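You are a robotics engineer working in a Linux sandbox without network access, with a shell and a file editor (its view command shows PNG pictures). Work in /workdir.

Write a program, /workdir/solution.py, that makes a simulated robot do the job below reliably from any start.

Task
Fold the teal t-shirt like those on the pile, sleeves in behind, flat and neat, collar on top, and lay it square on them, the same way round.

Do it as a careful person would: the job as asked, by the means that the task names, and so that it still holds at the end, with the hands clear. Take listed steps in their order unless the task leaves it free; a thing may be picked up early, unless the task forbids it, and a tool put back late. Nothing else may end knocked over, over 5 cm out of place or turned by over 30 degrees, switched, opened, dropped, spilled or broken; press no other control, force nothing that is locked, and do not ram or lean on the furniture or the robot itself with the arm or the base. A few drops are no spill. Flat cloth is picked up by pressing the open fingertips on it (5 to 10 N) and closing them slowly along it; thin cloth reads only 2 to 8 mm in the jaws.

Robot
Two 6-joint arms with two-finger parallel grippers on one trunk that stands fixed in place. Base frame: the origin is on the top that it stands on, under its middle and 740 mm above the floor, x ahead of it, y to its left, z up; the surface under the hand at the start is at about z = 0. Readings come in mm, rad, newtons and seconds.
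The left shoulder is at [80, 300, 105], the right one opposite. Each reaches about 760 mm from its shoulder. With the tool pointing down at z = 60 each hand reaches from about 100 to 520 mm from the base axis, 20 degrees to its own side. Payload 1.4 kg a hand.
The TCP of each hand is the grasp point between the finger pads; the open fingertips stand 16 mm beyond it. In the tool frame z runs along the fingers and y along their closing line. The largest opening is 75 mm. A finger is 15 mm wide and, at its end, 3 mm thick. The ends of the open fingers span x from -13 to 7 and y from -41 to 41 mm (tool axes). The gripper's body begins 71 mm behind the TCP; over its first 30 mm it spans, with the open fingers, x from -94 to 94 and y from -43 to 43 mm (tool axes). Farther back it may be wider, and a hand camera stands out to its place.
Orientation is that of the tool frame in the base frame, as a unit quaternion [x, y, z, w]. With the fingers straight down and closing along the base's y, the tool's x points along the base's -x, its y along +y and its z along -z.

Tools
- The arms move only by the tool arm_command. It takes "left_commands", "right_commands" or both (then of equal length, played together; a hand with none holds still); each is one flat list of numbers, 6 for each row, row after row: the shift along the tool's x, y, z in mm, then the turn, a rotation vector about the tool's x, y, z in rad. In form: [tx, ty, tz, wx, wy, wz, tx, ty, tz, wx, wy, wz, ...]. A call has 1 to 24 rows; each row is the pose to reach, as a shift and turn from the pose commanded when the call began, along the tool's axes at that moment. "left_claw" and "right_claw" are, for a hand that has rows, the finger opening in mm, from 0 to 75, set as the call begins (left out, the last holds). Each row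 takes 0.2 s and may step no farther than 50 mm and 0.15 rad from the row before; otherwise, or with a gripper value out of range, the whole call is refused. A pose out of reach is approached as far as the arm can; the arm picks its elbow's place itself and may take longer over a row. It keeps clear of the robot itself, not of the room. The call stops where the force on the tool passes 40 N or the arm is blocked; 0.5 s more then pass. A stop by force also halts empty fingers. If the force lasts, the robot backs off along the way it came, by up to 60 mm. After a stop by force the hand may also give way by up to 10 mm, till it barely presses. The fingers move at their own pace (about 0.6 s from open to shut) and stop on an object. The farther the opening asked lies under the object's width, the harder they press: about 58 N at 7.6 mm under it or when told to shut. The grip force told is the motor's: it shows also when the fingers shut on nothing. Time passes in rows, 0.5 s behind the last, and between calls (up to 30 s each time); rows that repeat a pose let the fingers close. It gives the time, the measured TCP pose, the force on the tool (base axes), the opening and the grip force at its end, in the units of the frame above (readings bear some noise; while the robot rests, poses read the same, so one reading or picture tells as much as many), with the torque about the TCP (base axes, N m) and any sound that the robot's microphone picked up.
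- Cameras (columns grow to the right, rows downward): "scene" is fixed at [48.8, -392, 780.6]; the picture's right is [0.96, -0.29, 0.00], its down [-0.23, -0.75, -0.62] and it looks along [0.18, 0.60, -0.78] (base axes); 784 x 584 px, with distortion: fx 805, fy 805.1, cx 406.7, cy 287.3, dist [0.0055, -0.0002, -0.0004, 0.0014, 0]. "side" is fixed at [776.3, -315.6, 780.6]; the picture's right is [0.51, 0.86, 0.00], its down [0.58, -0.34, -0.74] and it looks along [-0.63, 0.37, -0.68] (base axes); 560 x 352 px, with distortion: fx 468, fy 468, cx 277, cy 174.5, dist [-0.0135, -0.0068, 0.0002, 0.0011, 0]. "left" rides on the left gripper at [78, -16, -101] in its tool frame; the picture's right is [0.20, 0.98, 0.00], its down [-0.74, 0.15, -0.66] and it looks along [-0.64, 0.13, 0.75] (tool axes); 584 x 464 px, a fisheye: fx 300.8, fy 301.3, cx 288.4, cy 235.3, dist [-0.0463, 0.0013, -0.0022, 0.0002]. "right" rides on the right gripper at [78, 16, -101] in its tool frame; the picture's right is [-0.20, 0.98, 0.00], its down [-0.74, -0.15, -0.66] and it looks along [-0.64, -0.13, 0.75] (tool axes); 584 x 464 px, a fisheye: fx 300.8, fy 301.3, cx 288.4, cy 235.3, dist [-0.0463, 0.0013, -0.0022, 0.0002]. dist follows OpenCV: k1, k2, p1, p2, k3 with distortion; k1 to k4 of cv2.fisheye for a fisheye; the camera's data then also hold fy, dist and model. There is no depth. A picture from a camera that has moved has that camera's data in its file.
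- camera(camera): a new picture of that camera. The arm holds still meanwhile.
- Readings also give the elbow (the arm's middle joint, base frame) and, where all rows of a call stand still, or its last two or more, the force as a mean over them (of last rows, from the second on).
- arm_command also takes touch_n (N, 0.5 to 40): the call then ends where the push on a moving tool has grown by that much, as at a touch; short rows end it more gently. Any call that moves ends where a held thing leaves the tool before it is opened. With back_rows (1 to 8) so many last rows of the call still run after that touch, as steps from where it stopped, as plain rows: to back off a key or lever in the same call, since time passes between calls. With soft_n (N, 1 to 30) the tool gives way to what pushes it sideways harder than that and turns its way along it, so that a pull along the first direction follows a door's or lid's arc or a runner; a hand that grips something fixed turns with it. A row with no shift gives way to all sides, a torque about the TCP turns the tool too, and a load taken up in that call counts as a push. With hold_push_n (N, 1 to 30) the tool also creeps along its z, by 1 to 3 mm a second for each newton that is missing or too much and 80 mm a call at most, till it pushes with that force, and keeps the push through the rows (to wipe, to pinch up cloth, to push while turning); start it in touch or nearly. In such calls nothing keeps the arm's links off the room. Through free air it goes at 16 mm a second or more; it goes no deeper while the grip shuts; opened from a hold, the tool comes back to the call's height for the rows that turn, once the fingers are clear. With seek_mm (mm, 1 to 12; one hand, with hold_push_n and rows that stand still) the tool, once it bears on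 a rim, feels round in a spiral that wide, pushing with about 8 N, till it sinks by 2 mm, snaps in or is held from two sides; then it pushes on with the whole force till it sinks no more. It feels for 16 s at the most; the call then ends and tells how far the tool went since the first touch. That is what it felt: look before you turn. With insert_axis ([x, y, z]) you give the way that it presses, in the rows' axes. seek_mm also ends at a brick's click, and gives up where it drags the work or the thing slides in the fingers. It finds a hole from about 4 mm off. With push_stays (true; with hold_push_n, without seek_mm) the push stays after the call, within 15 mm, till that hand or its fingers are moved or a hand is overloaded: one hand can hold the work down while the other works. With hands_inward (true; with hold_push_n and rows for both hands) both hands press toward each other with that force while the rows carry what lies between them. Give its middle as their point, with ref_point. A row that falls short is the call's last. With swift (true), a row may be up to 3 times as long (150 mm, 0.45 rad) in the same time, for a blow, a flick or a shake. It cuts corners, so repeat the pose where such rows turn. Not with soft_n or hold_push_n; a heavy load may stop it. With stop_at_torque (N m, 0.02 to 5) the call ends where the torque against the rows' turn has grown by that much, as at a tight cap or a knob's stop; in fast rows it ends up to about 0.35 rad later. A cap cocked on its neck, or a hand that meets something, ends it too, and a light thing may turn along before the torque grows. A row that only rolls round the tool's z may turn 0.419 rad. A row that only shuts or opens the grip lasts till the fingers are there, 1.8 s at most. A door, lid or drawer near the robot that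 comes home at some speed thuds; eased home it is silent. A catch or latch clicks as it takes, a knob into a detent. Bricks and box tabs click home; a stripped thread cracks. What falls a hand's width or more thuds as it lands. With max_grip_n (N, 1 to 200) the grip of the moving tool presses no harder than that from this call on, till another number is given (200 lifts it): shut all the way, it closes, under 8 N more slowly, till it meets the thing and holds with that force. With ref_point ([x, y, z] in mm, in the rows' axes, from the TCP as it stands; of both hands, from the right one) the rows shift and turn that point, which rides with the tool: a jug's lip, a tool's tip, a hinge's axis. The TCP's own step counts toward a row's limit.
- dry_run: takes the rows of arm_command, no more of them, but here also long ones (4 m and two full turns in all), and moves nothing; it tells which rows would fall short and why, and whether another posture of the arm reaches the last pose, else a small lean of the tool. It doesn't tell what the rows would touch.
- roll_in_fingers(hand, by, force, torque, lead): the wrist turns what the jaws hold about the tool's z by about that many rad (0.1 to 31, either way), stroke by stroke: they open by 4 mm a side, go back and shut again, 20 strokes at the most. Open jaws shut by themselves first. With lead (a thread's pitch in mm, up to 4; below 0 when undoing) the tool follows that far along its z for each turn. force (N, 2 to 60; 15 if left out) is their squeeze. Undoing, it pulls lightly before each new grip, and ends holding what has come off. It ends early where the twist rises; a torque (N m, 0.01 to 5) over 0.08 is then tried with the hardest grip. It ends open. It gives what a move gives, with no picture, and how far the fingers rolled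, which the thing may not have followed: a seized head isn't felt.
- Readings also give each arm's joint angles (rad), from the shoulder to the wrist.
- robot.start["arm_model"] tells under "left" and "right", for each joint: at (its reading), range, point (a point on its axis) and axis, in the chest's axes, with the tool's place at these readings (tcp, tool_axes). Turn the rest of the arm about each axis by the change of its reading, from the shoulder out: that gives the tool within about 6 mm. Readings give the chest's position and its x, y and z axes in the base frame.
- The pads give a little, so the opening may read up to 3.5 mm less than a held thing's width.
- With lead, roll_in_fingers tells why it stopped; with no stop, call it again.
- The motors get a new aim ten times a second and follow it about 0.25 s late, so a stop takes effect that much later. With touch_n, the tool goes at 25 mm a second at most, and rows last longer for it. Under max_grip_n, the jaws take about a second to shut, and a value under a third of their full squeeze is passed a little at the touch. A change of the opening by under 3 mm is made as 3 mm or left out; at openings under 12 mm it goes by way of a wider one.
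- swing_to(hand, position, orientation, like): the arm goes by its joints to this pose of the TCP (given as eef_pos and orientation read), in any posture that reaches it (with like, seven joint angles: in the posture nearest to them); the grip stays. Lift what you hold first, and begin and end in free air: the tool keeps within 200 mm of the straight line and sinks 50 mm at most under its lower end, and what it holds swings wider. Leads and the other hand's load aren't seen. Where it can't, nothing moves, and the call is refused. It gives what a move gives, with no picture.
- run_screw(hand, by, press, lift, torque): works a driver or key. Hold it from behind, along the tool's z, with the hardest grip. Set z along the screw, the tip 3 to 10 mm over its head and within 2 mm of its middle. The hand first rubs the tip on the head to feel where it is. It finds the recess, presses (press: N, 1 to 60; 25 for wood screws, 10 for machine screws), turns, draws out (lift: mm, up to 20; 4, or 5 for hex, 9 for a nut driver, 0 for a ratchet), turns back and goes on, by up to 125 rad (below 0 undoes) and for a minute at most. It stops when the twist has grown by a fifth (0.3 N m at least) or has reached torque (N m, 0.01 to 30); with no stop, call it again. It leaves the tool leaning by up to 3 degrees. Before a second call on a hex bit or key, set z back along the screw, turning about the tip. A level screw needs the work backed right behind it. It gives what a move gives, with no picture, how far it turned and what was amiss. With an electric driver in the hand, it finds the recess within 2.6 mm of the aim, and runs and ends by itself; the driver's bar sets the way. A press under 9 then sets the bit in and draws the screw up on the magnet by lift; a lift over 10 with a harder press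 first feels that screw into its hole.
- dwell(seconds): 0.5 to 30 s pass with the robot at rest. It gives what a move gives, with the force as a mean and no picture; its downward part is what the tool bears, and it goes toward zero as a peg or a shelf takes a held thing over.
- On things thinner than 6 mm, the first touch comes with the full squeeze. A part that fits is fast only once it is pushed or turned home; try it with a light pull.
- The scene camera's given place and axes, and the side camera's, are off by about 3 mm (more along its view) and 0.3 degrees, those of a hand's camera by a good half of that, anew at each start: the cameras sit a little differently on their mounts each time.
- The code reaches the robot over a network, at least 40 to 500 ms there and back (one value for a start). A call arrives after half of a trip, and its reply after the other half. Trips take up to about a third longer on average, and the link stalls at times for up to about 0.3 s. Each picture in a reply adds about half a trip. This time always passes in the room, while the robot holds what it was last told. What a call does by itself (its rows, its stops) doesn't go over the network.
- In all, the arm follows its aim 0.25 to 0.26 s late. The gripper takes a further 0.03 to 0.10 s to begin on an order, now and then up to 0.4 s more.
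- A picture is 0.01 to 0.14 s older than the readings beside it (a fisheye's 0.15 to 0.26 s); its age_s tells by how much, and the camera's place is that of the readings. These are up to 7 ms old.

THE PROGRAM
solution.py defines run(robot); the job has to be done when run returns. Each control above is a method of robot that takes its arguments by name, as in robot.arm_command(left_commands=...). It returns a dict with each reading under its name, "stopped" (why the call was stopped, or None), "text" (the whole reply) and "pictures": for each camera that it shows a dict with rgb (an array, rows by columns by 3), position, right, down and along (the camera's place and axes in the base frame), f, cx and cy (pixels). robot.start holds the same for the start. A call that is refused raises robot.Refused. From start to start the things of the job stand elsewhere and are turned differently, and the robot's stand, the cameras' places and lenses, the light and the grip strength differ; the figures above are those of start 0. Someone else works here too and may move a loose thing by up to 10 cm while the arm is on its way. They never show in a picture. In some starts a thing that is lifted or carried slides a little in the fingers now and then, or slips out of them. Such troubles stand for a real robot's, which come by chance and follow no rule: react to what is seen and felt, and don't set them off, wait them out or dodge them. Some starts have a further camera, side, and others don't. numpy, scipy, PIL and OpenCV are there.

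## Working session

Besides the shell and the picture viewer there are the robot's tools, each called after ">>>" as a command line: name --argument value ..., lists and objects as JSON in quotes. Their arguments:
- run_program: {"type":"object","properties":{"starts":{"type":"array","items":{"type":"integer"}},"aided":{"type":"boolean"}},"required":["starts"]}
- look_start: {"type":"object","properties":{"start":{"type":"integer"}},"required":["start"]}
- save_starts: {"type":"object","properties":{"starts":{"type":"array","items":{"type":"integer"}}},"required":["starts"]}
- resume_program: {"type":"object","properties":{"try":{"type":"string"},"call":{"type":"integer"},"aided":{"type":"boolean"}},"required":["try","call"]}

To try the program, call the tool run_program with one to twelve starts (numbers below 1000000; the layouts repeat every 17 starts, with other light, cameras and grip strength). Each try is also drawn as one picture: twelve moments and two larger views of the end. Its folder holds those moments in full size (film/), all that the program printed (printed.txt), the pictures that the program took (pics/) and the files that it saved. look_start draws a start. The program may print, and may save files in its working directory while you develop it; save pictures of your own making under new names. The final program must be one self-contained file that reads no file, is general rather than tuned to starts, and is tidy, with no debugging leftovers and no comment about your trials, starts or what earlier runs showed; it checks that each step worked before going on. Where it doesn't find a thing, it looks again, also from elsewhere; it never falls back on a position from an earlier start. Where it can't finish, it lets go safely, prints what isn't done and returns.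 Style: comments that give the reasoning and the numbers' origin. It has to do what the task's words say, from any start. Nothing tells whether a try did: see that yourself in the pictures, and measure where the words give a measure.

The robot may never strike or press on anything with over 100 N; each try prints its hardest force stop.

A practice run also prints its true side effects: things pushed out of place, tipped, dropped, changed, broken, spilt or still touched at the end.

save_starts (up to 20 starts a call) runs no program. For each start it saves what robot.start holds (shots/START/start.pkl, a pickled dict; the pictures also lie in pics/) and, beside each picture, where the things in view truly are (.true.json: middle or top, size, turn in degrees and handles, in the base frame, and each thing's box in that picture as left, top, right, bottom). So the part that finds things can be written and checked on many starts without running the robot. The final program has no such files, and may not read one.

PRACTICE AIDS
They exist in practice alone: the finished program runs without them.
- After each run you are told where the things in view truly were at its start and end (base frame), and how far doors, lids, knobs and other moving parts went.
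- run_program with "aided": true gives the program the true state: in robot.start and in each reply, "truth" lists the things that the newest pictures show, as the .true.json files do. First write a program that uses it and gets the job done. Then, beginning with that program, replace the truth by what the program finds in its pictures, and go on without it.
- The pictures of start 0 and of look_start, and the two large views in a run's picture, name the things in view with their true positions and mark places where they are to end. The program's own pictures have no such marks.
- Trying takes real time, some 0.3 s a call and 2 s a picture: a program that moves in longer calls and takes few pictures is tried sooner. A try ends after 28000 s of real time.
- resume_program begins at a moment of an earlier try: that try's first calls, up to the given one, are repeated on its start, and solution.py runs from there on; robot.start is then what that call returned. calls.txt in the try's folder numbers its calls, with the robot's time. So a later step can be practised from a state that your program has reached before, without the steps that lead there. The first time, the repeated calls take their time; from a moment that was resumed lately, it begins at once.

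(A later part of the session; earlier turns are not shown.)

```bash
cd /workdir/dev; cat p1_base.py p2_see.py
```

```text
"""Fold the teal t-shirt like those on the pile, and lay it square on them.

The shirt lies face up and is never turned over: every fold goes underneath.
1. Both hands' cameras look at the spread shirt. Its outline gives its place, and also tells how far
   the arms truly are from what they read. The pile's outline gives its place and its collar end.
2. Both hands pinch the line of one side's fold, lift it, and lay it down so that the side and its
   sleeve trail under the body. After a look at the result the other side follows.
3. One hand pinches the strip across its middle, lifts it and lays it on the pile, hem half under.
4. The packet is measured against the pile, and the hands draw back.
"""

from itertools import islice, product

import cv2
import numpy as np
from scipy.spatial import cKDTree
from scipy.spatial.transform import Rotation

HANDS = ("left", "right")
UP = np.array([0.0, 0.0, 1.0])
TIP = 16.0          # the fingertips stand this far beyond the TCP (robot's data)
rad = np.radians


class GiveUp(Exception):
    """A step failed and can't be put right."""


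# ---------------------------------------------------------------- geometry
# A pose is (point between the fingertips, tool axes as columns), in mm in the base frame.
# Most functions also take arrays of vectors or poses.

def rot(w):
    w = np.asarray(w, float)
    return Rotation.from_rotvec(w.reshape(-1, 3)).as_matrix().reshape(w.shape + (3,))


def rotvec(R):
    return Rotation.from_matrix(R.reshape(-1, 3, 3)).as_rotvec().reshape(R.shape[:-1])


def length(v):
    return np.linalg.norm(v, axis=-1)


def unit(v):
    return np.asarray(v, float) / length(v)[..., None]


def heading(yaw):
    return np.stack([np.cos(yaw), np.sin(yaw), np.zeros_like(yaw, float)], -1)


def bearing(v):
    return np.arctan2(v[..., 1], v[..., 0])


def wrap(a):
    return (a + np.pi) % (2 * np.pi) - np.pi


def tool(yaw, pitch=0.0, roll=0.0):
    """Fingers down with the hand's camera looking along yaw and the jaws closing across it;
    pitch swings the tips forward, roll swings them to the left."""
    return rot([0, 0, yaw]) @ rot([roll, 0, 0]) @ rot([0, -pitch, 0]) @ np.diag([-1.0, 1.0, -1.0])


def between(a, b, t):
    return a[0] + (b[0] - a[0]) * t, a[1] @ rot(t * rotvec(a[1].T @ b[1]))


def raised(pose, z):
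    return pose[0] + z * UP, pose[1]


class Frame:
    """A place and heading on the table: u runs towards the collar, v to the left of it."""

    def __init__(self, origin, yaw):
        self.origin = np.array([origin[0], origin[1], 0.0])
        self.yaw = float(wrap(yaw))
        self.u, self.v = heading(self.yaw), heading(self.yaw + np.pi / 2)

    def at(self, u, v, z=0.0):
        return self.origin + u * self.u + v * self.v + z * UP

    def local(self, points):
        d = np.asarray(points, float)[..., :2] - self.origin[:2]
        return np.stack([d @ self.u[:2], d @ self.v[:2]], -1)

    def moved(self, u=0.0, v=0.0, turn=0.0, about=0.0):
        """This frame turned about its point (about, 0), then shifted along its present axes."""
        return Frame(self.at(about + u, v) - about * heading(self.yaw + turn), self.yaw + turn)
    def __repr__(self): return "(%.0f, %.0f, %.1f deg)" % (*self.origin[:2], np.degrees(self.yaw))  #dev


# ---------------------------------------------------------------- arms

class Arm:
    """One arm's kinematics, and how its true pose differs from the one that it reads."""

    # The error's parameters: six joint offsets (rad), the sag of joints 2 to 4 (rad per N m)
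    # and a shift (mm). Means and spreads are those of a calibration against a known outline.
    ERROR_MEAN = np.array([0, -.02, .02, 0, 0, 0, .0023, -.003, .008, 0, 0, 0])
    ERROR_SPREAD = np.array([.012, .02, .03, .05, .04, .05, .001, .003, .004, 10, 6, 5])
    STIFFNESS = np.array([80, 80, 80, 30, 10, 10]) * 1e3    # N mm per rad, from pressing on the top
    # The arm as balls: link (upper arm, forearm, two of the wrist, hand), place along and across
    # it, radius. Fitted to where dry_run says that the arms would meet, to about 15 mm.
    BALLS = np.array([[0, 77, -7, 46], [0, 174, 4, 36], [0, 257, 18, 52], [1, 50, 40, 52], [1, 128, 36, 29],
                      [1, 186, 36, 29], [1, 267, -4, 43], [2, 68, 82, 28], [3, -17, -16, 26], [3, 37, -4, 26],
                      [4, -3, -15, 12], [4, -3, -63, 20], [4, -65, -125, 26], [4, 15, -130, 18], [4, 85, -130, 18]])

    def __init__(self, name, start):
        model = start["arm_model"][name]
        self.name, self.side = name, 1 if name == "left" else -1
        self.used = [i for i, a in enumerate(model["axis"]) if length(a) > 0.5]
        chest = np.array(start["chest position"])
        self.q0 = np.array(model["at"])[self.used]
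        self.limits = np.array(model["range"])[self.used]
        self.points = np.array(model["point"])[self.used] + chest
        self.axes = unit(np.array(model["axis"])[self.used])
        self.R0 = Rotation.from_matrix(np.array(model["tool_axes"]).T).as_matrix()
        self.tip0 = np.array(model["tcp"]) + chest + TIP * self.R0[:, 2]
        self.base = self.points[0] * [1, 1, 0]
        # the axes of the last two joints meet in the wrist point, which stays in the arm's plane
        wrist = self.points[5] + self.axes[5] * ((self.points[4] - self.points[5]) @ self.axes[5])
        self.wrist = self.R0.T @ (wrist - self.tip0)
        self.links = length(np.diff([*self.points[1:4], wrist], axis=0))
        self.shoulder = complex(np.hypot(*(self.points[1] - self.base)[:2]), self.points[1][2])
        self.zero = 0.0                 # the joints' zeros follow from solving the known pose without them
        self.zero = self.q0 - self.solve((self.tip0, self.R0))
        self.error = self.ERROR_MEAN.copy()
        self.caution = 1.0              # the share of the usual margins that reaches() asks for
        self.park = self.base + [230, self.side * 20, 150], tool(self.side * 0.09, 0.25)     # out of the way
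        self.read(start)
        self.aim = self.reading         # the commanded pose, as the motors count

    def read(self, reply):
        R = Rotation.from_quat(reply[self.name + "_orientation"]).as_matrix()
        self.reading = (np.array(reply[self.name + "_eef_pos"]) + TIP * R[:, 2], R)
        self.q = np.array(reply[self.name + "_joint angles"])[self.used]
        self.gap = reply[self.name + "_finger_gap"]
        self.force = np.array(reply[self.name + "_force"])  #dev

    def forward(self, q):
        """Tip, tool axes, and each joint's point and axis at these angles."""
        R, t = np.tile(np.eye(3), q.shape[:-1] + (1, 1)), 0.0
        points, axes = [], []
        for i in range(6):
            points.append(R @ self.points[i] + t)
            axes.append(R @ self.axes[i])
            R = R @ rot(self.axes[i] * (q[..., i, None] - self.q0[i]))
            t = points[i] - R @ self.points[i]
        return R @ self.tip0 + t, R @ self.R0, np.stack(points, -2), np.stack(axes, -2)

    def solve(self, pose):
        """Joint angles for a pose, with the elbow up. Places in the arm's plane are complex
        numbers, reach + i height."""
        tip, R = pose
        wrist = tip + R @ self.wrist
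        azimuth = bearing(wrist - self.base)
        out, normal = heading(azimuth), heading(azimuth + np.pi / 2)
        z = R[..., 2]
        hand = np.exp(1j * np.arctan2(z[..., 2], (z * out).sum(-1)))
        upper, fore, last = self.links
        joint = ((wrist - self.base) * out).sum(-1) + 1j * wrist[..., 2] - last * hand
        d = joint - self.shoulder
        bend = np.arccos(np.clip((abs(d) ** 2 - upper ** 2 - fore ** 2) / (2 * upper * fore), -1, 1))
        rise = np.angle(d) + np.angle(upper + fore * np.exp(1j * bend))
        hinge = out * -hand.imag[..., None] + UP * hand.real[..., None]      # the fifth joint's axis
        q = np.stack([-azimuth, -rise, bend, rise - bend - np.angle(hand),
                      np.arcsin(np.clip((z * normal).sum(-1), -1, 1)),
                      np.arctan2(-(hinge * R[..., 1]).sum(-1), -(hinge * R[..., 0]).sum(-1))], -1)
        q[..., [0, 4, 5]] *= self.side      # the right arm is the left one's mirror image
        return q + self.zero

    def error_map(self, q):
        """The linear map from the error's parameters to the hand's (shift at the origin, turn)."""
        tip, _, points, axes = self.forward(q)
        p, a = np.moveaxis(points, -2, 0), np.moveaxis(axes, -2, 0)
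        # rough masses (kg) of upper arm, forearm, wrist and gripper, for the joints' loads
        links = [((p[1] + p[2]) / 2, 1.4, 1), ((p[2] + p[3]) / 2, 1.0, 2), (p[4], 0.5, 3), ((p[5] + tip) / 2, 0.8, 5)]
        load = np.stack([sum(m * (np.cross(c - p[j], -9.8e-3 * UP) * a[j]).sum(-1) for c, m, on in links if on >= j)
                         for j in (1, 2, 3)], -1)
        screws = np.concatenate([np.cross(points, axes), axes], -1).swapaxes(-1, -2)
        shift = np.broadcast_to(np.eye(6)[:, :3], screws.shape[:-1] + (3,))
        return np.concatenate([screws, screws[..., 1:4] * load[..., None, :], shift], -1)

    def corrected(self, pose, q, sign=1):
        """A read pose made true (sign 1), or a true one as the motors would read it (-1)."""
        e = sign * self.error_map(q) @ self.error
        return pose[0] + e[..., :3] + np.cross(e[..., 3:], pose[0]), rot(e[..., 3:]) @ pose[1]

    @property
    def pose(self):
        return self.corrected(self.reading, self.q)

    def for_motors(self, pose):
        return self.corrected(pose, self.solve(pose), -1)

    def reaches(self, pose, share=1.0):
        """Whether the true pose can be taken with the joints some degrees from their ends, and the
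        elbow bent by 35 degrees: nearer to straight, the arm follows its aim badly. Share scales
        these margins."""
        q = self.solve((pose[0] - self.error[9:], pose[1])) - self.error[:6]
        share *= self.caution
        margin = share * rad([5, 5, 5, 5, 5, 2])
        inside = (q > self.limits[:, 0] + margin) & (q < self.limits[:, 1] - margin)
        return inside.all(-1) & (q[..., 2] - self.zero[2] > share * rad(35))

    def leaned(self, points, plain):
        """The tool axes for a way, each leaning away from the arm's foot as little as its reach
        needs; the leans; and whether all is in reach. Plain may hold several sets of axes."""
        leans = rad(np.arange(0, 61, 6))
        hinge = unit(np.cross(points - self.base, UP))
        tried = rot(hinge[:, None] * leans[:, None]) @ plain[..., None, :, :]
        good = self.reaches((points[:, None], tried))
        need = leans[good.argmax(-1)]
        way = np.r_[0, np.cumsum(length(np.diff(points, axis=0)))]
        lean = (need[..., None, :] - abs(way - way[:, None]) * rad(0.25)).max(-1)     # a degree in 4 mm at most
        return rot(hinge * lean[..., None]) @ plain, lean, good.any(-1).all(-1)

    def eased(self, pose):
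        return pose[0], self.leaned(pose[0][None], pose[1][None])[0][0]

    def balls(self, aim):
        """The middles of the arm's balls at an aim: as the motors count, and as they truly lie."""
        q = self.solve(aim)
        tip, R, points, axes = self.forward(q)
        joints = [points[..., 1, :], points[..., 2, :], points[..., 3, :], tip + R @ self.wrist]
        links = [(a, unit(b - a), np.cross(unit(b - a), axes[..., 1, :])) for a, b in zip(joints, joints[1:])]
        links += [(joints[3], R[..., 2], links[2][2]), (tip, R[..., 0], R[..., 2])]
        read = np.stack([links[k][0] + x * links[k][1] + y * links[k][2] for k, x, y, _ in self.BALLS], -2)
        e = (self.error_map(q) @ self.error)[..., None, :]
        off = e[..., :3] + np.cross(e[..., 3:], read)
        return np.stack([read, read + off * np.minimum(self.BALLS[:, :1] + 1, 3) / 3], -3)

    def free(self, balls):
        """The least gap from balls to the mast, which leans back by 0.3 above its foot, and from
        the hand to that foot, the arm's own foot and its upper arm. Radii are fitted like the balls."""
        x, y, z = np.moveaxis(balls, -1, 0)
        mast = np.hypot(x + 0.3 * np.maximum(z - 80, 0), y) - self.BALLS[:, 3] - 35
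        body = balls[..., 11:13, :].mean(-2, keepdims=True)
        feet = [length(body - p) - radius for p, radius in ((47 * UP, 120), (self.base + 72 * UP, 140))]
        own = [length(balls[..., -5:, :] - p) - self.BALLS[-5:, 3] - 65
               for p in (self.base + 45 * UP, self.points[1], balls[..., :1, :], balls[..., 1:2, :])]
        return np.concatenate([mast, *feet, *own], -1).min((-1, -2))

    def pressing(self, pose, newtons):
        """The aim that makes the soft joints press straight down while the hand is at that pose."""
        tip, R = self.for_motors(pose)
        _, _, points, axes = self.forward(self.solve((tip, R)))
        J = np.cross(axes, tip - points)
        dq = J @ (-newtons * UP) / self.STIFFNESS
        return tip + dq @ J, rot(dq @ axes) @ R


def apart(a, b):
    """The least gap between both arms' balls."""
    radii = Arm.BALLS[:, 3]
    return (length(a[..., :, None, :] - b[..., None, :, :]) - radii[:, None] - radii).min((-1, -2, -3))


class Robot:
    """Moves the hands through true poses; keeps track of what the arms were told."""

    def __init__(self, robot):
        self.robot = robot
        self.arms = {h: Arm(h, robot.start) for h in HANDS}
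        # how far each fixed camera is shifted and turned from where it is said to be
        self.mounts = {c: np.zeros(6) for c in robot.start["pictures"] if c not in HANDS}
        self.reply = robot.start

    def commands(self, aims):
        call = {}
        for h, rows in aims.items():
            tip, R = self.arms[h].aim
            call[h + "_commands"] = [float(x) for p, Q in rows
                                     for x in (*(R.T @ (p - TIP * Q[:, 2] - tip + TIP * R[:, 2])), *rotvec(R.T @ Q))]
        return call

    def play(self, aims, claws=None, **options):
        """Run rows of aims (as the motors count). True if all were run to their end."""
        for first in range(0, len(next(iter(aims.values()))), 24):
            part = {h: rows[first:first + 24] for h, rows in aims.items()}
            jaws = {h + "_claw": float(claws[h]) for h in part if claws and h in claws and first == 0}
            self.reply = self.robot.arm_command(**self.commands(part), **jaws, **options)
            whole = not self.reply["stopped"] and "out of reach" not in self.reply["text"]
            for h, arm in self.arms.items():
                arm.read(self.reply)
                if h in part:
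                    arm.aim = part[h][-1] if whole else arm.reading
            if not whole:
                note("cut short:", self.reply["stopped"], [l for l in self.reply["text"].split("\n") if "reach" in l])  #dev
                return False
        return True

    def rows(self, ways, step):
        """Straight rows through each hand's true waypoints, the hands keeping in step. A row may
        go 50 mm and 0.15 rad at most."""
< truncated lines 301-392 >
...een > 0.125) & (self.green < 0.02) & (total > 150)
        self.bare = (self.green < -0.055) & (self.warm + self.green < 0.07) & (total > 110)

    def camera(self):
        """The camera's true place and axes."""
        e = self.own.copy()
        if self.arm:
            a = self.error_map @ self.arm.error
            e += np.r_[a[:3] + np.cross(a[3:], self.place), a[3:]]
        return self.place + e[:3], self.axes @ rot(e[3:]).T

    def lens(self, x, y, z):
        """Directions in the camera's axes to pixels."""
        p = self.picture
        k = p.get("dist", np.zeros(5))
        if p.get("model") == "fisheye":
            r = np.hypot(x, y)
            t = np.arctan2(r, z)
            s = t * (1 + t**2 * (k[0] + t**2 * (k[1] + t**2 * (k[2] + t**2 * k[3])))) / np.maximum(r, 1e-9)
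            a, b, seen = x * s, y * s, t < 1.04      # the lens's circle ends at about 61 degrees
        else:
            x, y = x / np.maximum(z, 1e-3), y / np.maximum(z, 1e-3)
            r = np.minimum(x * x + y * y, 2.0)
            s = 1 + r * (k[0] + r * (k[1] + r * k[4]))
            a = x * s + 2 * k[2] * x * y + k[3] * (r + 2 * x * x)
            b = y * s + 2 * k[3] * x * y + k[2] * (r + 2 * y * y)
            seen = r < 2.0
        return np.where(seen, p["f"] * a + p["cx"], -9), np.where(seen, p.get("fy", p["f"]) * b + p["cy"], -9)

    def rays(self, pixels):
        """Pixels to unit directions in the camera's axes."""
        p = self.picture
        K = np.array([[p["f"], 0, p["cx"]], [0, p.get("fy", p["f"]), p["cy"]], [0, 0, 1.0]])
        if len(pixels) == 0:
            return np.zeros((0, 3))
        undo = cv2.fisheye.undistortPoints if p.get("model") == "fisheye" else cv2.undistortPoints
        flat = undo(np.asarray(pixels, float)[:, None], K, np.asarray(p.get("dist", np.zeros(5)), float))[:, 0]
        d = np.c_[flat, np.ones(len(flat))]
        return d / np.linalg.norm(d, axis=1)[:, None]

    def sample(self, image, points):
        """The image's values where these points of the room appear; 0 outside the picture."""
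        place, axes = self.camera()
        x, y = self.lens(*np.moveaxis((points - place) @ axes.T, -1, 0))
        return cv2.remap(image.astype(np.float32), x.astype(np.float32), y.astype(np.float32), cv2.INTER_LINEAR)

    def rim(self, colour):
        """Rays, in the camera's axes, to where that cloth ends against what it lies on (not where
        it is hidden). The loose bound lies halfway between cloth and top, in the blur's middle."""
        def near(mask, size):
            return cv2.dilate(mask.astype(np.uint8), np.ones((size, size), np.uint8)) > 0
        if colour == "teal":
            loose, under = self.green > 0.02, self.bare | self.yellow
        else:
            loose, under = (self.warm + self.green > 0.09) & (self.green < 0.02), self.bare
        core = cv2.morphologyEx(getattr(self, colour).astype(np.uint8), cv2.MORPH_OPEN, np.ones((3, 3), np.uint8))
        rows, columns = np.nonzero(loose & near(~loose, 3) & near(core, 5) & near(under, 7))
        rays = self.rays(np.c_[columns, rows])
        return rays[(rays @ self.camera()[1])[:, 2] < -0.35]     # flatter rays are too unsure


def on_level(eyes, rays, z):
    """Where rays from these eyes meet the level z."""
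    return eyes + rays * ((z - eyes[..., 2]) / np.minimum(rays[:, 2], -1e-3))[:, None]


def grid(frame, u, v, z, cell):
    """Points of a level patch: rows go along u, columns along v."""
    a, b = np.meshgrid(np.arange(*u, cell), np.arange(*v, cell), indexing="ij")
    return frame.origin + a[..., None] * frame.u + b[..., None] * frame.v + z * UP


def vote(views, points, colour):
    """For each point +1 where the views show that colour, -1 for another, 0 where none sees it.
    A view counts the more, the more steeply it looks down on the point."""
    total, weight = 0.0, 1e-3
    for view in views:
        d = points - view.camera()[0]
        steep = (d[..., 2] ** 2 / (d ** 2).sum(-1)) ** 2
        known = view.sample(view.teal | view.yellow | view.bare, points) * steep
        total = total + 2 * view.sample(getattr(view, colour), points) * steep - known
        weight = weight + known
    return total / weight


class Outline:
    """The outline of a piece of cloth. Its corners go round clockwise; each is a row of u, v, the
    rim's height there, and the spreads by which it may lie elsewhere along u and v."""

    def __init__(self, colour, corners):
        self.colour, self.corners = colour, np.array(corners, float)
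        sides = np.roll(self.corners[:, :2], -1, 0) - self.corners[:, :2]
        counts = length(sides).astype(int) + 1
        side = np.repeat(np.arange(len(sides)), counts)
        t = np.concatenate([np.arange(n) / n for n in counts])[:, None]
        one = np.eye(len(sides))
        self.shares = one[side] * (1 - t) + np.roll(one, -1, 0)[side] * t      # of each corner in each point
        self.points = self.shares @ self.corners[:, :3]
        self.normals = unit(sides)[side, ::-1] * [-1, 1]
        self.tree = cKDTree(self.points[:, :2])

    @classmethod
    def of_halves(cls, colour, left, right):
        """Both halves are given as if on the left, from the bottom to the top."""
        return cls(colour, [(u, -v, *rest) for u, v, *rest in right[::-1] if v] + left)

    def stiff(self):
        return Outline(self.colour, self.corners * [1, 1, 1, 0, 0])

    def offsets(self, local):
        """How far outside the outline points lie, their plain distance, and its nearest points."""
        distance, i = self.tree.query(local)
        return ((local - self.points[i, :2]) * self.normals[i]).sum(1), distance, i

    def find(self, views, yaws):
        """The rough frame, among these headings, in which the outline best covers its colour, and
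        how well: 1 where all inside shows that colour."""
        cell, u, v = 8.0, (-300, 1000), (-1000, 1000)
        points = grid(Frame((0, 0), 0), u, v, self.corners[:, 2].mean(), cell)
        seen = vote(views, points, self.colour).astype(np.float32)
        middle = self.points[:, :2].mean(0)
        corners = self.corners[:, :2] - middle
        half = int(length(corners).max() / cell) + 2
        best = (-np.inf, None)
        for yaw in yaws:
            turned = corners @ rot([0, 0, yaw])[:2, :2].T / cell + half
            shape = np.zeros((2 * half + 1,) * 2, np.float32)
            cv2.fillPoly(shape, [np.round(turned[:, ::-1] * 16).astype(np.int32)], 1.0, shift=4)
            _, score, _, (j, i) = cv2.minMaxLoc(cv2.matchTemplate(seen, shape, cv2.TM_CCORR))
            if score > best[0]:
                centre = Frame((u[0] + (i + half) * cell, v[0] + (j + half) * cell), yaw)
                best = (score, Frame(centre.at(*-middle), yaw), score / shape.sum())
        return best[1:]

    def fit(self, views, frame):
        """Draw the frame and the loose corners onto the rim that the views show."""
        rays = [view.rim(self.colour) @ view.camera()[1] for view in views]
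        rays = [r[::len(r) // 600 + 1] for r in rays]
        eyes = np.repeat([view.camera()[0] for view in views], [len(r) for r in rays], 0)
        rays = np.vstack(rays)
        loose = self.corners[:, 3:] > 0
        middle = self.points[:, 0].mean()
        stiffness = np.r_[1e-3, 1e-3, 10, self.corners[:, 3:][loose] ** -2.0]
        outline, z = self, self.corners[:, 2].mean()
        for tolerance in (30, 30, 20, 15, 10, 7, 5, 5):
            local = frame.local(on_level(eyes, rays, z))
            miss, distance, i = outline.offsets(local)
            n, z = outline.normals[i], outline.points[i, 2]
            J = np.c_[n, (local[:, 0] - middle) * n[:, 1] - local[:, 1] * n[:, 0],
                      (outline.shares[i, :, None] * n[:, None])[:, loose]]
            # neighbouring points err alike, so each is given 15 mm; far ones belong to other things
            weight = 1 / 15 ** 2 / (1 + (distance / tolerance) ** 2) ** 2
            off = np.r_[0, 0, 0, (outline.corners - self.corners)[:, :2][loose]]
            step = np.linalg.solve(J.T @ (J * weight[:, None]) + np.diag(stiffness),
                                   J.T @ (weight * miss) - stiffness * off)
            frame = frame.moved(*step[:3], about=middle)
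            corners = outline.corners.copy()
            corners[:, :2][loose] += step[3:]
            outline = Outline(self.colour, corners)
        return Sighting(frame, outline, miss[distance < 120])


class Sighting:
    """An outline where it was seen, and how far outside it the rim's points lie."""

    def __init__(self, frame, outline, misses):
        self.frame, self.outline, self.misses = frame, outline, misses
        self.match = float(np.sum(abs(misses) < 8) / max(len(misses), 100))     # few points prove little

    def loose_corners(self, side):
        """The u and v of the lower and upper end of a folded side (1 left, -1 right)."""
        c = self.outline.corners
        c = c[(c[:, 4] > 0) & (c[:, 1] * side > 0), :2]
        return c[np.argsort(c[:, 0])]

    def axis(self):
        """The frame midway between two folded sides."""
        low, high = (self.loose_corners(1) + self.loose_corners(-1)) / 2
        slope = (high[1] - low[1]) / (high[0] - low[0])
        return self.frame.moved(0, low[1] - slope * low[0], np.arctan(slope))

    def shift(self, other):
        """The farthest that a corner lies from where another frame would have it."""
        return max(length(self.frame.at(u, v) - other.at(u, v)) for u, v in self.outline.corners[:, :2])


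# Outlines in mm, measured in pictures. The shirt's start at the middle of its hem.
CLOTH_Z = 4.0       # the height of the spread shirt's rim
SPREAD = [(u, v, CLOTH_Z, 0, 0) for u, v in         # hem corner, armpit, sleeve's end, shoulder seam
          [(0, 166), (261, 167), (246, 203), (336, 260), (397, 162)]]
COLLAR = [(u, v, CLOTH_Z, 0, 0) for u, v in [(436, 64), (448, 54), (439, 44), (434, 24), (433, 0)]]
FOLDED = [(0, 65, 13, 0, 10), (424, 87, 13, 0, 10)]     # a side that is folded under: a roll, seen at 13 mm
# The top shirt of the pile, from its middle: bottom fold, side, shoulder, collar.
PILE_HALF = [(u, v, 27, 0, 0) for u, v in [(-113, 0), (-111, 45), (-105, 81), (-93, 87), (-30, 90), (78, 92),
                                           (89, 89), (99, 62), (109, 51), (102, 38), (98, 15), (97, 0)]]
PILE = Outline.of_halves("yellow", PILE_HALF, PILE_HALF)
PILE_SIZE = np.array([229.0, 189.0])
PILE_TOP = 42.0
# The folded shirt on the pile, from the pile's middle. Its four corners may lie anywhere near.
PACKET_HALF = [(-113, 78, 58, 20, 20), (92, 90, 55, 10, 20)] + [(u - 329, v, 58, 0, 0) for u, v, *_ in COLLAR]
PACKET = Outline.of_halves("teal", PACKET_HALF, PACKET_HALF)


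def shirt_outline(folded=()):
    """The shirt with these sides folded under."""
    return Outline.of_halves("teal", *((FOLDED if side in folded else SPREAD) + COLLAR for side in (1, -1)))


def calibrate(views, arms, frame):
    """Fit the shirt's frame, both arms' errors and each picture's own small error together, so
    that the rims in all pictures fall on the outline. Gives the frame."""
    shirt = shirt_outline()
    rims = [v.rim("teal") for v in views]
    rims = [r[::len(r) // 250 + 1] for r in rims]
    first = {h: 3 + 12 * i for i, h in enumerate(HANDS)}
    size = 27 + 6 * len(views)
    # a fixed camera is good to 3 mm and 0.3 degrees (robot's data); a hand's adds its joints' play
    own = [[1.5] * 3 + [.007] * 3 if v.arm else [3.0] * 3 + [.005] * 3 for v in views]
    spread = np.r_[1e3, 1e3, 10, Arm.ERROR_SPREAD, Arm.ERROR_SPREAD, np.ravel(own)]
    for tolerance in (30, 30, 20, 15, 10, 7, 5, 4, 3, 3, 3, 3):
        off = np.r_[0, 0, 0, np.ravel([arms[h].error - Arm.ERROR_MEAN for h in HANDS]),
                    np.ravel([v.own for v in views])]
        H, g = np.diag(spread ** -2.0), -off / spread ** 2
        for k, (view, rays) in enumerate(zip(views, rims)):
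            if len(rays) < 20:
                continue
            eye, axes = view.camera()
            points = on_level(eye, rays @ axes, CLOTH_Z)
            miss, distance, i = shirt.offsets(frame.local(points))
            n, d = shirt.normals[i] @ [frame.u, frame.v], points - eye
            pull = n - np.outer((n * d).sum(1) / d[:, 2], UP)   # the miss's change as the ray shifts
            J = np.zeros((len(miss), size))
            J[:, :2], J[:, 2] = -n[:, :2], -np.cross(points - frame.origin, n)[:, 2]
            J[:, 27 + 6 * k:33 + 6 * k] = np.c_[pull, np.cross(d, pull)]
            if view.arm:
                at = first[view.arm.name]
                J[:, at:at + 12] = np.c_[pull, np.cross(points, pull)] @ view.error_map
            # neighbouring rim points err alike: each is given 5 mm, more where the ray lies flat
            weight = 1 / (25 * (pull ** 2).sum(1)) / (1 + (distance / tolerance) ** 2) ** 2
            H, g = H + J.T @ (J * weight[:, None]), g - J.T @ (weight * miss)
        step = np.linalg.solve(H, g)
        frame = Frame(frame.origin[:2] + step[:2], frame.yaw + step[2])
        for h in HANDS:
            arms[h].error = arms[h].error + step[first[h]:first[h] + 12]
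        for k, view in enumerate(views):
            view.own = view.own + step[27 + 6 * k:33 + 6 * k]
    return frame


def look_pose(arm, azimuth, reach, z, spin=0.0, pitch=0.0):
    """A pose by its bearing from the arm's foot (degrees, towards the other arm) and distance."""
    yaw = -arm.side * rad(azimuth)
    return arm.base + reach * heading(yaw) + z * UP, tool(yaw - arm.side * rad(spin), rad(pitch))


def vantage(arm, points, lowest=130):
    """The pose from which a hand's camera looks most steeply down on all these points. The camera
    sits at (78, -16 on the left hand, -117) from the fingertips; it sees from 1 degree before the
    tool's axis up to the shut fingers, and 45 degrees to each side."""
    toward = bearing(points.mean(0) - arm.base)
    reach, aside, z, lean, spin = (a.ravel() for a in np.meshgrid(
        np.arange(150, 560, 30), rad(np.arange(-24, 25, 8)), lowest + np.arange(0, 100, 30),
        rad(np.arange(0, 37, 9)), rad(np.arange(-90, 91, 30))))
    out = heading(toward + aside)
    tips = arm.base + reach[:, None] * out + z[:, None] * UP
    R = rot(lean[:, None] * np.cross(out, UP)) @ rot((toward + aside + spin)[:, None] * UP) @ tool(0.0)
    eye = np.array([78, -16 * arm.side, -117])
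    rays = points - (tips + R @ eye)[:, None]
    x, y, ahead = np.moveaxis(rays @ R, -1, 0)
    beside, behind = eye[1] - eye[0] * y / np.minimum(x, -1), eye[2] - eye[0] * ahead / np.minimum(x, -1)
    seen = (x < -0.02 * ahead) & (abs(y) < ahead) & ((behind > 15) | (abs(beside) > 20 - 0.8 * behind) & (behind > -50))
    score = (seen * (1 - unit(rays)[..., 2])).mean(1) - 0.02 * abs(spin)
    order = np.argsort(-score * arm.reaches((tips, R)))[:200]
    best = order[np.argmax(arm.free(arm.balls((tips[order], R[order]))) > 20)]
    return tips[best], R[best]
```

```bash
cd /workdir/dev; cat p3_cloth.py; cat pk.py; cat rep.py; cat sum.sh
```

```text
# ---------------------------------------------------------------- planning

def dense(corners, step):
    """Points along a polygonal way; its first three coordinates measure the step."""
    corners = np.array(corners, float)
    legs = [np.linspace(a, b, int(length((b - a)[:3]) / step) + 2)[1:] for a, b in zip(corners, corners[1:])]
    return np.vstack([corners[:1], *legs])


def hover(pose):
    """The pose from which a hand comes down to this one: 55 mm back, partly along its fingers."""
    return pose[0] - 35 * pose[1][..., 2] + 20 * UP, pose[1]


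class Way:
    """One hand's poses from a pinch to its letting go (the last two draw it out), and how
    awkward they are."""

    def __init__(self, arm, points, axes, cost):
        self.arm, self.name, self.poses, self.cost = arm, arm.name, list(zip(points, axes)), cost


# A side is folded under like this. Both hands pinch the line where the fold is to run, and lift
# it till the side hangs free, going towards the shirt's middle so that the rest is not dragged.
# They then come down outwards, so that the side trails and the body comes to lie over it.
# Rows: the hem hand's way outwards and its height, the same for the shoulder hand (which has the
# sleeve's length to lift), and the share made so far of any shift of the whole shirt.
SIDE_START = [(0, 3, 0, 3, 0), (0, 28, 0, 28, 0)]
# The first side goes far in and comes back low: brushing the top draws its sleeve out flat.
FIRST_SIDE = SIDE_START + [(-148, 118, -205, 175, 0), (-138, 100, -190, 148, 0), (-105, 82, -140, 125, 0),
                           (-55, 34, -60, 42, 0.1), (-20, 20, -20, 22, 0.95), (0, 8, 0, 8, 1)]
# The second has less body to go over. It comes down at 45 degrees, as slack would leave a ridge.
SECOND_SIDE = SIDE_START + [(-135, 105, -175, 152, 0), (-95, 95, -135, 138, 0), (-42, 42, -55, 58, 0),
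                            (-15, 18, -15, 20, 0), (0, 8, 0, 8, 0)]
# The hem hand's and the shoulder hand's pinch (u, v). They leave the strip nearly as wide as the
# pile at the shoulders, and 155 mm wide at half length: there both sides, 166 mm from the middle
# when spread, must reach across the middle to be gripped with the body.
SIDE_PINCHES = np.array([(50.0, 72.5), (385.0, 88.0)])
SIDE_OPENING = 40       # gathers a tuft that holds, and takes little of the side's width


def side_tracks(profile, frame, side, goal, pinches):
    """Both hands' tracks and turns for folding one side under while the shirt moves to the goal."""
    hem, shoulder = (frame.at(u, side * v) for u, v in pinches)
    middle, half, out = (hem + shoulder) / 2, (shoulder - hem) / 2, side * frame.v
    shift, turn = goal.at(*frame.local(middle)) - middle, wrap(goal.yaw - frame.yaw)
    far = length(shift) + abs(turn) * 200 + 1e-3
    way = dense([(s, share * far, z, s0, z0) for s0, z0, s, z, share in profile], 28)
    s, share, z, s0, z0 = way.T[..., None] / np.array([1, far, 1, 1, 1])[:, None, None]
    # the hem hand closes in as the other rises above it: the cloth between them can't stretch
    span = np.sqrt((2 * length(half)) ** 2 - (s - s0) ** 2 - (z - z0) ** 2)
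    turns = share * turn * UP
    tracks = [middle + share * shift + (rot(turns) @ p[..., None])[..., 0]
              for p in (s0 * out + z0 * UP + half - span * unit(half), s * out + z * UP + half)]
    tracks = [np.vstack([t, t[-1] + 15 * UP, t[-1] + 55 * UP]) for t in tracks]
    return tracks, bearing(half), np.vstack([turns, turns[-1], turns[-1]])


def level_grips(line):
    """Tool axes with both fingertips at one height and the jaws across the line, and their
    prices. Upright and square is best."""
    options = [(line + flip + rad(skew), rad(pitch), 2 * abs(skew) + pitch ** 2 / (50 if pitch > 0 else 20))
               for flip in (0, np.pi) for skew in (0, -10, 10, -20, 20) for pitch in (-20, -10, 0, 10, 20, 28, 36, 44)]
    return np.array([tool(yaw, pitch) for yaw, pitch, _ in options]), np.array([o[2] for o in options])


def stroke_ways(arm, start, end):
    """The ways to draw the fingertips side by side from start to end, the least awkward first."""
    grips, costs = level_grips(bearing(end - start))
    costs += np.degrees(length(rotvec(arm.pose[1].T @ grips))) / 15     # spare the wrist half turns
    for R, cost in zip(grips[np.argsort(costs)], np.sort(costs)):
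        # a pitched finger touches with a corner of its end, which spans -13 to 7 mm (robot's data)
        ends = np.array([start, end]) - min(-13 * R[2, 0], 7 * R[2, 0]) * UP
        poses = np.vstack([ends, hover((ends, R))[0]]), np.array([R] * 4)
        if arm.reaches(poses).all() and arm.free(arm.balls(poses)).min() > 10:
            yield [Way(arm, ends, [R, R], cost)]


def side_ways(arm, points, line, turns):
    """The ways in which a hand can pinch at the first point, with the jaws closing across the
    line, and then follow the points while it makes these turns."""
    grips, costs = level_grips(line)
    fit = arm.reaches((points[0], grips)) & arm.reaches(hover((points[0], grips)))
    if not fit.any():
        return []
    axes, lean, whole = arm.leaned(points, rot(turns) @ grips[fit][:, None])
    axes[:, 0] = grips[fit]
    aims = arm.for_motors((points[::2], axes[:, ::2]))
    balls = arm.balls(aims)
    twist = abs(arm.solve(aims)[..., 5]).max(-1)
    costs = costs[fit] + np.degrees(lean[:, 0] + lean[:, -1] / 2 + lean.max(-1) / 4 + twist / 20)
    good = whole & (arm.free(balls).min(-1) > 10)
    return [(Way(arm, points, a, c), b) for a, b, c in zip(axes[good], balls[good], costs[good])]


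def side_folds(arms, profile, frame, side, goal, pinches=SIDE_PINCHES, gap=30):
    """Pairs of ways for a side fold that keep the arms apart, the least awkward first."""
    tracks, line, turns = side_tracks(profile, frame, side, goal, pinches)
    both = []
    for hands in (HANDS, HANDS[::-1]):
        first = side_ways(arms[hands[0]], tracks[0], line, turns)
        second = side_ways(arms[hands[1]], tracks[1], line, turns) if first else []
        both += [(a, b) for a in first for b in second]
    for (a, a_balls), (b, b_balls) in sorted(both, key=lambda pair: pair[0][0].cost + pair[1][0].cost):
        if apart(a_balls[0], b_balls[0]) > gap and apart(a_balls, b_balls).min() > gap:
            yield a, b


class Carry:
    """The last fold and the way to the pile, in one. One hand pinches the strip across its middle
    and lifts it, so that both halves hang down back to back. It sets the shoulders down on the
    pile's collar end and comes down towards the other end, so the hem half ends underneath."""

    PINCH_U = 206       # a little below the middle, so that the hem ends well inside the packet
    OPENING = 75        # a wide pinch gathers the folded sides too, and they stiffen the crease
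    HANG = 448 - PINCH_U - (OPENING - 8) / 2    # the collar's tips hang this far under the fingertips
    HIGH = PILE_TOP + HANG + 28                 # so that they pass over the pile
    # Stations of the lift (z, the hand's roll about the crease in degrees) and, from the pile's
    # middle, of the laying (u, z, roll): over its collar end, touching it, and down at its other
    # end, where the fold bulges 20 mm beyond the fingertips.
    LIFT = [(5, 0), (30, 0), (100, 0), (HANG - 15, 0), (HIGH, 0)]
    LAY = [(115, HIGH, 0), (111, PILE_TOP + HANG - 12, 0), (21, PILE_TOP + 117, 20),
           (-70, PILE_TOP + 34, 40), (-90, PILE_TOP + 20, 40)]
    # The jaws close exactly along the strip, else the halves would hang askew. That leaves the
    # hand's two ways round, and its pitch to either side.
    PITCHES = np.tile(np.arange(-30, 31, 6), 2)
    GRIPS = np.array([tool(yaw, pitch) for yaw, pitch in zip(rad(np.repeat([-90, 90], 11)), rad(PITCHES))])
    # Where it has to, the hand takes another roll, and at a high price tilts the crease.
    ROLLS, TILTS = (a.ravel() for a in np.meshgrid(np.arange(-20, 81, 10), [0, -5, 5, -10, 10, -20, 20]))
    LEANS = rot(-rad(ROLLS)[:, None] * [0, 1, 0]) @ rot(rad(TILTS)[:, None] * [1, 0, 0])

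    def __init__(self, arm, pile):
        self.arm = arm
        self.points = [pile.at(u, 0, z) for u, z, _ in self.LAY]
        every = np.arange(len(self.GRIPS))
        self.axes, costs = zip(*(self.stances(p, pile.yaw, roll, every)
                                 for p, (_, _, roll) in zip(self.points, self.LAY)))
        self.costs = sum(costs) * 0.6

    def stances(self, point, yaw, roll, grips):
        """For these grips, the best tool axes at this point and their price."""
        tried = rot(yaw * UP) @ self.LEANS @ self.GRIPS[grips, None]
        good = self.arm.reaches((point, tried))
        gap = np.zeros(good.shape)
        if good.any():
            gap[good] = self.arm.free(self.arm.balls((point, tried[good])))
        price = self.TILTS ** 2 / 4 + (self.ROLLS - roll) ** 2 / 300 + np.maximum(30 - gap, 0) / 3
        price[gap < 10] = np.inf
        return tried[np.arange(len(tried)), price.argmin(1)], price.min(1)

    def pinches(self, strips):
        """For each strip and grip the tool axes at the pinch, and the price without the lift's."""
        points = np.array([strip.at(self.PINCH_U, 0, self.LIFT[0][0]) for strip in strips])[:, None]
        axes = rot(np.array([strip.yaw * UP for strip in strips]))[:, None] @ self.GRIPS
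        fit = self.arm.reaches((points, axes)) & self.arm.reaches(hover((points, axes)))
        return axes, np.where(fit, self.costs + self.PITCHES ** 2 / 12, np.inf)

    def ways(self, strip):
        """The ways from the strip to the pile, the least awkward first."""
        arm, ((first,), (costs,)) = self.arm, self.pinches([strip])
        grips = np.argsort(costs)[:min(np.isfinite(costs).sum(), 8)]
        if len(grips) == 0:
            return
        points = [strip.at(self.PINCH_U, 0, z) for z, _ in self.LIFT]
        axes, prices = zip(*(self.stances(p, strip.yaw, roll, grips)
                             for p, (_, roll) in zip(points[2:], self.LIFT[2:])))
        stations = np.stack([first[grips], first[grips], *axes, *(a[grips] for a in self.axes)], 1)
        costs = costs[grips] + sum(prices) * 0.6
        track = dense(np.c_[points + self.points, np.arange(stations.shape[1])], 30)
        k = np.minimum(track[:, 3].astype(int), stations.shape[1] - 2)
        for i in np.argsort(costs)[:np.isfinite(costs).sum()]:
            A = stations[i]
            turns = (track[:, 3] - k)[:, None] * rotvec(A[k].swapaxes(1, 2) @ A[k + 1])
            R, _, whole = arm.leaned(track[:, :3], A[k] @ rot(turns))
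            # The cloth hangs evenly from a point 6 mm off the tool's axis (the fingers span -13 to
            # 7 mm) and 22 mm above the fingertips. That is to be over the strip's middle.
            aside = [6, 0, 0] + A[0].T @ (22 * A[0][:, 2] * [1, 1, 0])
            tips, back = track[:, :3] + R @ aside, -R[-1, :, 2]
            out = [arm.eased((tips[-1] + d, R[-1])) for d in (20 * back, 45 * back + 20 * UP)]
            poses = np.vstack([tips, [p for p, _ in out]]), np.concatenate([R, [Q for _, Q in out]])
            smooth = abs(np.diff(arm.solve(poses), axis=0)).max() < 0.7
            if whole and smooth and arm.reaches(poses, 0.3).all() and arm.free(arm.balls(poses)).min() > 5:
                way = Way(arm, *poses, costs[i])
                way.grip = grips[i]
                way.lifted, way.over = (int(np.argmax(track[:, 3] > len(points) - j - 1e-6)) + 1 for j in (1, 0))
                way.info = [(round(np.degrees(np.arctan2(M[0, 2], M[2, 2])) * -1), round(np.degrees(np.arcsin(-M[1, 2])))) for M in [rot(-(strip.yaw if j < len(points) else bearing(self.points[0] - self.points[-1])) * UP) @ A[j] @ self.GRIPS[grips[i]].T for j in range(2, len(A))]]  #dev
                yield way


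def has_room(frame, side, pile, arms):
    """Whether the shirt, with that side folded, would lie clear of the pile and the robot."""
    rim = shirt_outline([side]).points[::15, :2]
    points = frame.origin + rim @ [frame.u, frame.v]
    # the mast's foot has a radius of 50 mm; an arm's foot is a plate of 70 by 190 mm
    boxes = [(pile.local(points), PILE_SIZE / 2, 30), (points[:, :2], 0, 65)]
    boxes += [((points - arm.base)[:, :2], [35, 95], 15) for arm in arms.values()]
    return all(length(np.maximum(abs(p) - half, 0)).min() > gap for p, half, gap in boxes)


def first_folds(arms, frame, pile, carrier):
    """Yields which side to fold first and where the shirt is to lie after it. Only this fold can
    move the shirt (a later drag would undo it), so it has to bring it where the other two steps
    are within reach. The shirt is drawn towards the folded side, and as little as need be."""
    carry, options = Carry(carrier, pile), []
    for side, out, along, turn in product((-1, 1), range(0, 181, 30), (0, 30, 60, 90), range(-35, 36, 5)):
        # no pinch may go inwards, nor mostly along the fold: cloth can only be pulled
        if out + 10 >= 190 * rad(abs(turn)) and along <= 0.6 * out:
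            options.append((0.08 * out + 0.2 * along + turn ** 2 / 40 + abs(turn) / 5, side,
                            frame.moved(along, side * out, rad(turn), about=217)))
    # The strip ends up within 14 mm and 3 degrees of where it is meant to. An option pays dearly
    # for each such error that would put it out of the carrying hand's reach.
    errors = list(product((-14, 14), (-14, 14), rad([-3, 3])))
    strips = [goal.moved(*error, about=217) for _, _, goal in options for error in errors]
    hopes = np.minimum(carry.pinches(strips)[1].min(1), 80).reshape(len(options), -1).mean(1)

    def prices(cost, side, goal, hope):
        """The option's price as it is looked into. A rebate for each check passed ends the search
        at a good option; proving it the best would take long."""
        yield cost + hope
        if cost > 0 and not has_room(goal, side, pile, arms):
            yield np.inf
        way = next(carry.ways(goal), None)
        cost += max(way.cost, hope) - 4 if way else np.inf
        for fold in ((SECOND_SIDE, goal, -side, goal), (FIRST_SIDE, frame, side, goal)):
            yield cost
            plan = next(side_folds(arms, *fold, gap=35), None)
            cost += (plan[0].cost + plan[1].cost) / 8 - 4 if plan else np.inf
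        yield cost

    searches = [prices(*option, hope) for option, hope in zip(options, hopes)]
    costs = np.array([next(search) for search in searches])
    while np.isfinite(costs.min()):
        best = costs.argmin()
        costs[best] = next(searches[best], -1)
        if costs[best] < 0:
            costs[best] = np.inf
            yield options[best][1:]
# packet measures step by step, and a sheet of them
import sys,glob,cv2,re,os,numpy as np
from sheet import sheet
I=[]; N=int(os.environ.get('N',4))
for d in sorted(glob.glob('/workdir/runs/%s_start*'%sys.argv[1])):
    n=d.split('start')[-1]
    if os.environ.get('S') and n not in os.environ['S'].split(','): continue
    L=[re.sub(r'\s+',' ',l).strip() for l in open(d+'/log.txt')]; g=lambda k:[l for l in L if l.startswith(k)]
    sv=[l for l in g('survey') if re.match(r'survey \[-?1, -?1\]',l)]
    out=[]; st=''
    for i,l in enumerate(L):
        if l.startswith('stroke'): w=l.split(); st+=' ~%s:%.0f>%.0f'%(w[1],float(w[2]),float(w[3])) if abs(float(w[2]))!=10 else '.'
        if l.startswith('PACKET'):
            w=l.split(); o=L[i-1]; v=list(map(float,w[6:8]+w[9:11]))
            t=' top %.0f neck %s'%(float(re.search(r'top ([\d.]+)',o).group(1)),re.search(r'neck \[ ?-?\d+ (-?\d+)',o).group(1)) if o.startswith('own') else ''
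            out.append('%s [w %.0f/%.0f c %.0f/%.0f%s]'%(st,v[1]-v[0],v[3]-v[2],(v[0]+v[1])/2,(v[2]+v[3])/2,t)); st=''
    if not os.environ.get('Q'):
        print(n,'L%d'%(int(n)%17),*[l[8:] for l in g('variant')],'strip',re.findall(r'-?\d+(?=\.)',sv[-1].split('[array')[1]) if sv else '', *[l[:100] for l in L if re.search('cut short|Not done|Error',l)]); print('   ',*out)
    F=sorted(glob.glob(d+'/end?.png')); F=F[:N-1]+F[N-1:][-1:]
    I+=[('%s %s'%(n,f[-5]),cv2.imread(f)) for f in F]+[('',np.zeros((300,300,3),'u1'))]*(N-len(F))
cv2.imwrite('v.png',sheet(I,int(os.environ.get('COLS',8)),int(os.environ.get('W',230))))
# replays a run's calibration from its pictures; draws the end from above and stores the state for resumed runs
from off import *
import json,os,re
globals().update(lib())
from sheet import sheet
S0=Fake(0).start
def mount(h):
    p=S0['pictures'][h]; a=Arm(h,S0); t,R=a.reading
    return R.T@(np.array(p['position'])-t), np.array([p[k] for k in('right','down','along')])@R
MO={h:mount(h) for h in HANDS}
def load(f,arms):
    p=json.load(open(f[:-3]+'json')); p['rgb']=cv2.imread(f)[...,::-1].copy(); c=f.split('_')[-1][:-4]
    if c in HANDS:
        o,M=MO[c]; R=Rotation.from_matrix(np.array([p[k] for k in('right','down','along')]).T@M).as_matrix()
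        arms[c].q=arms[c].solve((np.array(p['position'])-R@o,R))
    return View(p,arms.get(c))
def replay(d):
    n=int(d.split('start')[-1]); job=Job(Fake(n%17)); A=job.arms
    F=sorted(glob.glob(d+'/pics/*.png')); first=[f for f in F if '/000_' in f]; first+=F[len(first):len(first)+6]
    V=[load(f,A) for f in first]
    fr,c=shirt_outline().find(V,rad(np.arange(0,360,5))); calibrate(V,A,fr)
    sc=[i for i,f in enumerate(F) if f.endswith('scene.png')]
    G['note']=lambda *a:None
    k=sc[-2]-1   # the hover view before the carry; the two before it show the pile
    pile,sure=job.pile_in([load(f,A) for f in F[k-2:k]])
    pickle.dump(dict(err={h:a.error for h,a in A.items()},pile=(pile.origin,pile.yaw),run=d),open(f'/workdir/dev/state/{n}.pkl','wb'))
    E=[load(f,A) for f in F[-2:]]
    im=topdown(E,pile,(-150,150),(-150,150),60)
    for a,b in PILE.points[::6,:2]: cv2.circle(im,(int(150-b),int(150-a)),0,(0,0,0),-1)
    return n,im
if __name__=='__main__':
    D=[d for r in sys.argv[1:] for d in sorted(glob.glob(f'/workdir/runs/{r}_start*')) if not os.environ.get('S') or d.split('start')[-1] in os.environ['S'].split(',')]
    cv2.imwrite('v.png',sheet([replay(d) for d in D],int(os.environ.get('COLS',4)),int(os.environ.get('W',330))))
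cd /workdir; for d in runs/$1_start*; do n=${d##*start}; python3 - $d/log.txt $n <<'P'
import sys,re
L=open(sys.argv[1]).read().split('\n'); n=int(sys.argv[2]); g=lambda k:[l for l in L if l.strip().startswith(k)]
sq=lambda s:re.sub(r'\s+',' ',s).replace('.]',']').replace('. ',' ').replace('[ ','[').replace('array','').replace('(','').replace(')','')
sv=[l for l in g('survey') if re.match(r'\s*survey \[-?1, -?1\]',l)]
gaps=[re.findall(r'\], ([\d.]+), ',l) for l in g('shut')]
print(n,'L%d'%(n%17),*[sq(l) for l in g('variant')],sq(g('side')[0])[5:].rsplit('[',1)[0] if g('side') else '','| strip',sq(sv[-1].split('deg)')[1]) if sv else '','| gap',' '.join('/'.join(x) for x in gaps),'|',sq(g('grip')[-1])[5:] if g('grip') else '')
for l in g('RESULT'): print('     ',sq(l)[7:],'top',*re.findall(r'top ([\d.]+)',g('own')[-1] if g('own') else ''))
for l in L:
    if re.search('cut short|Not done|Error',l): print('     !',l[:200])
P
done
```

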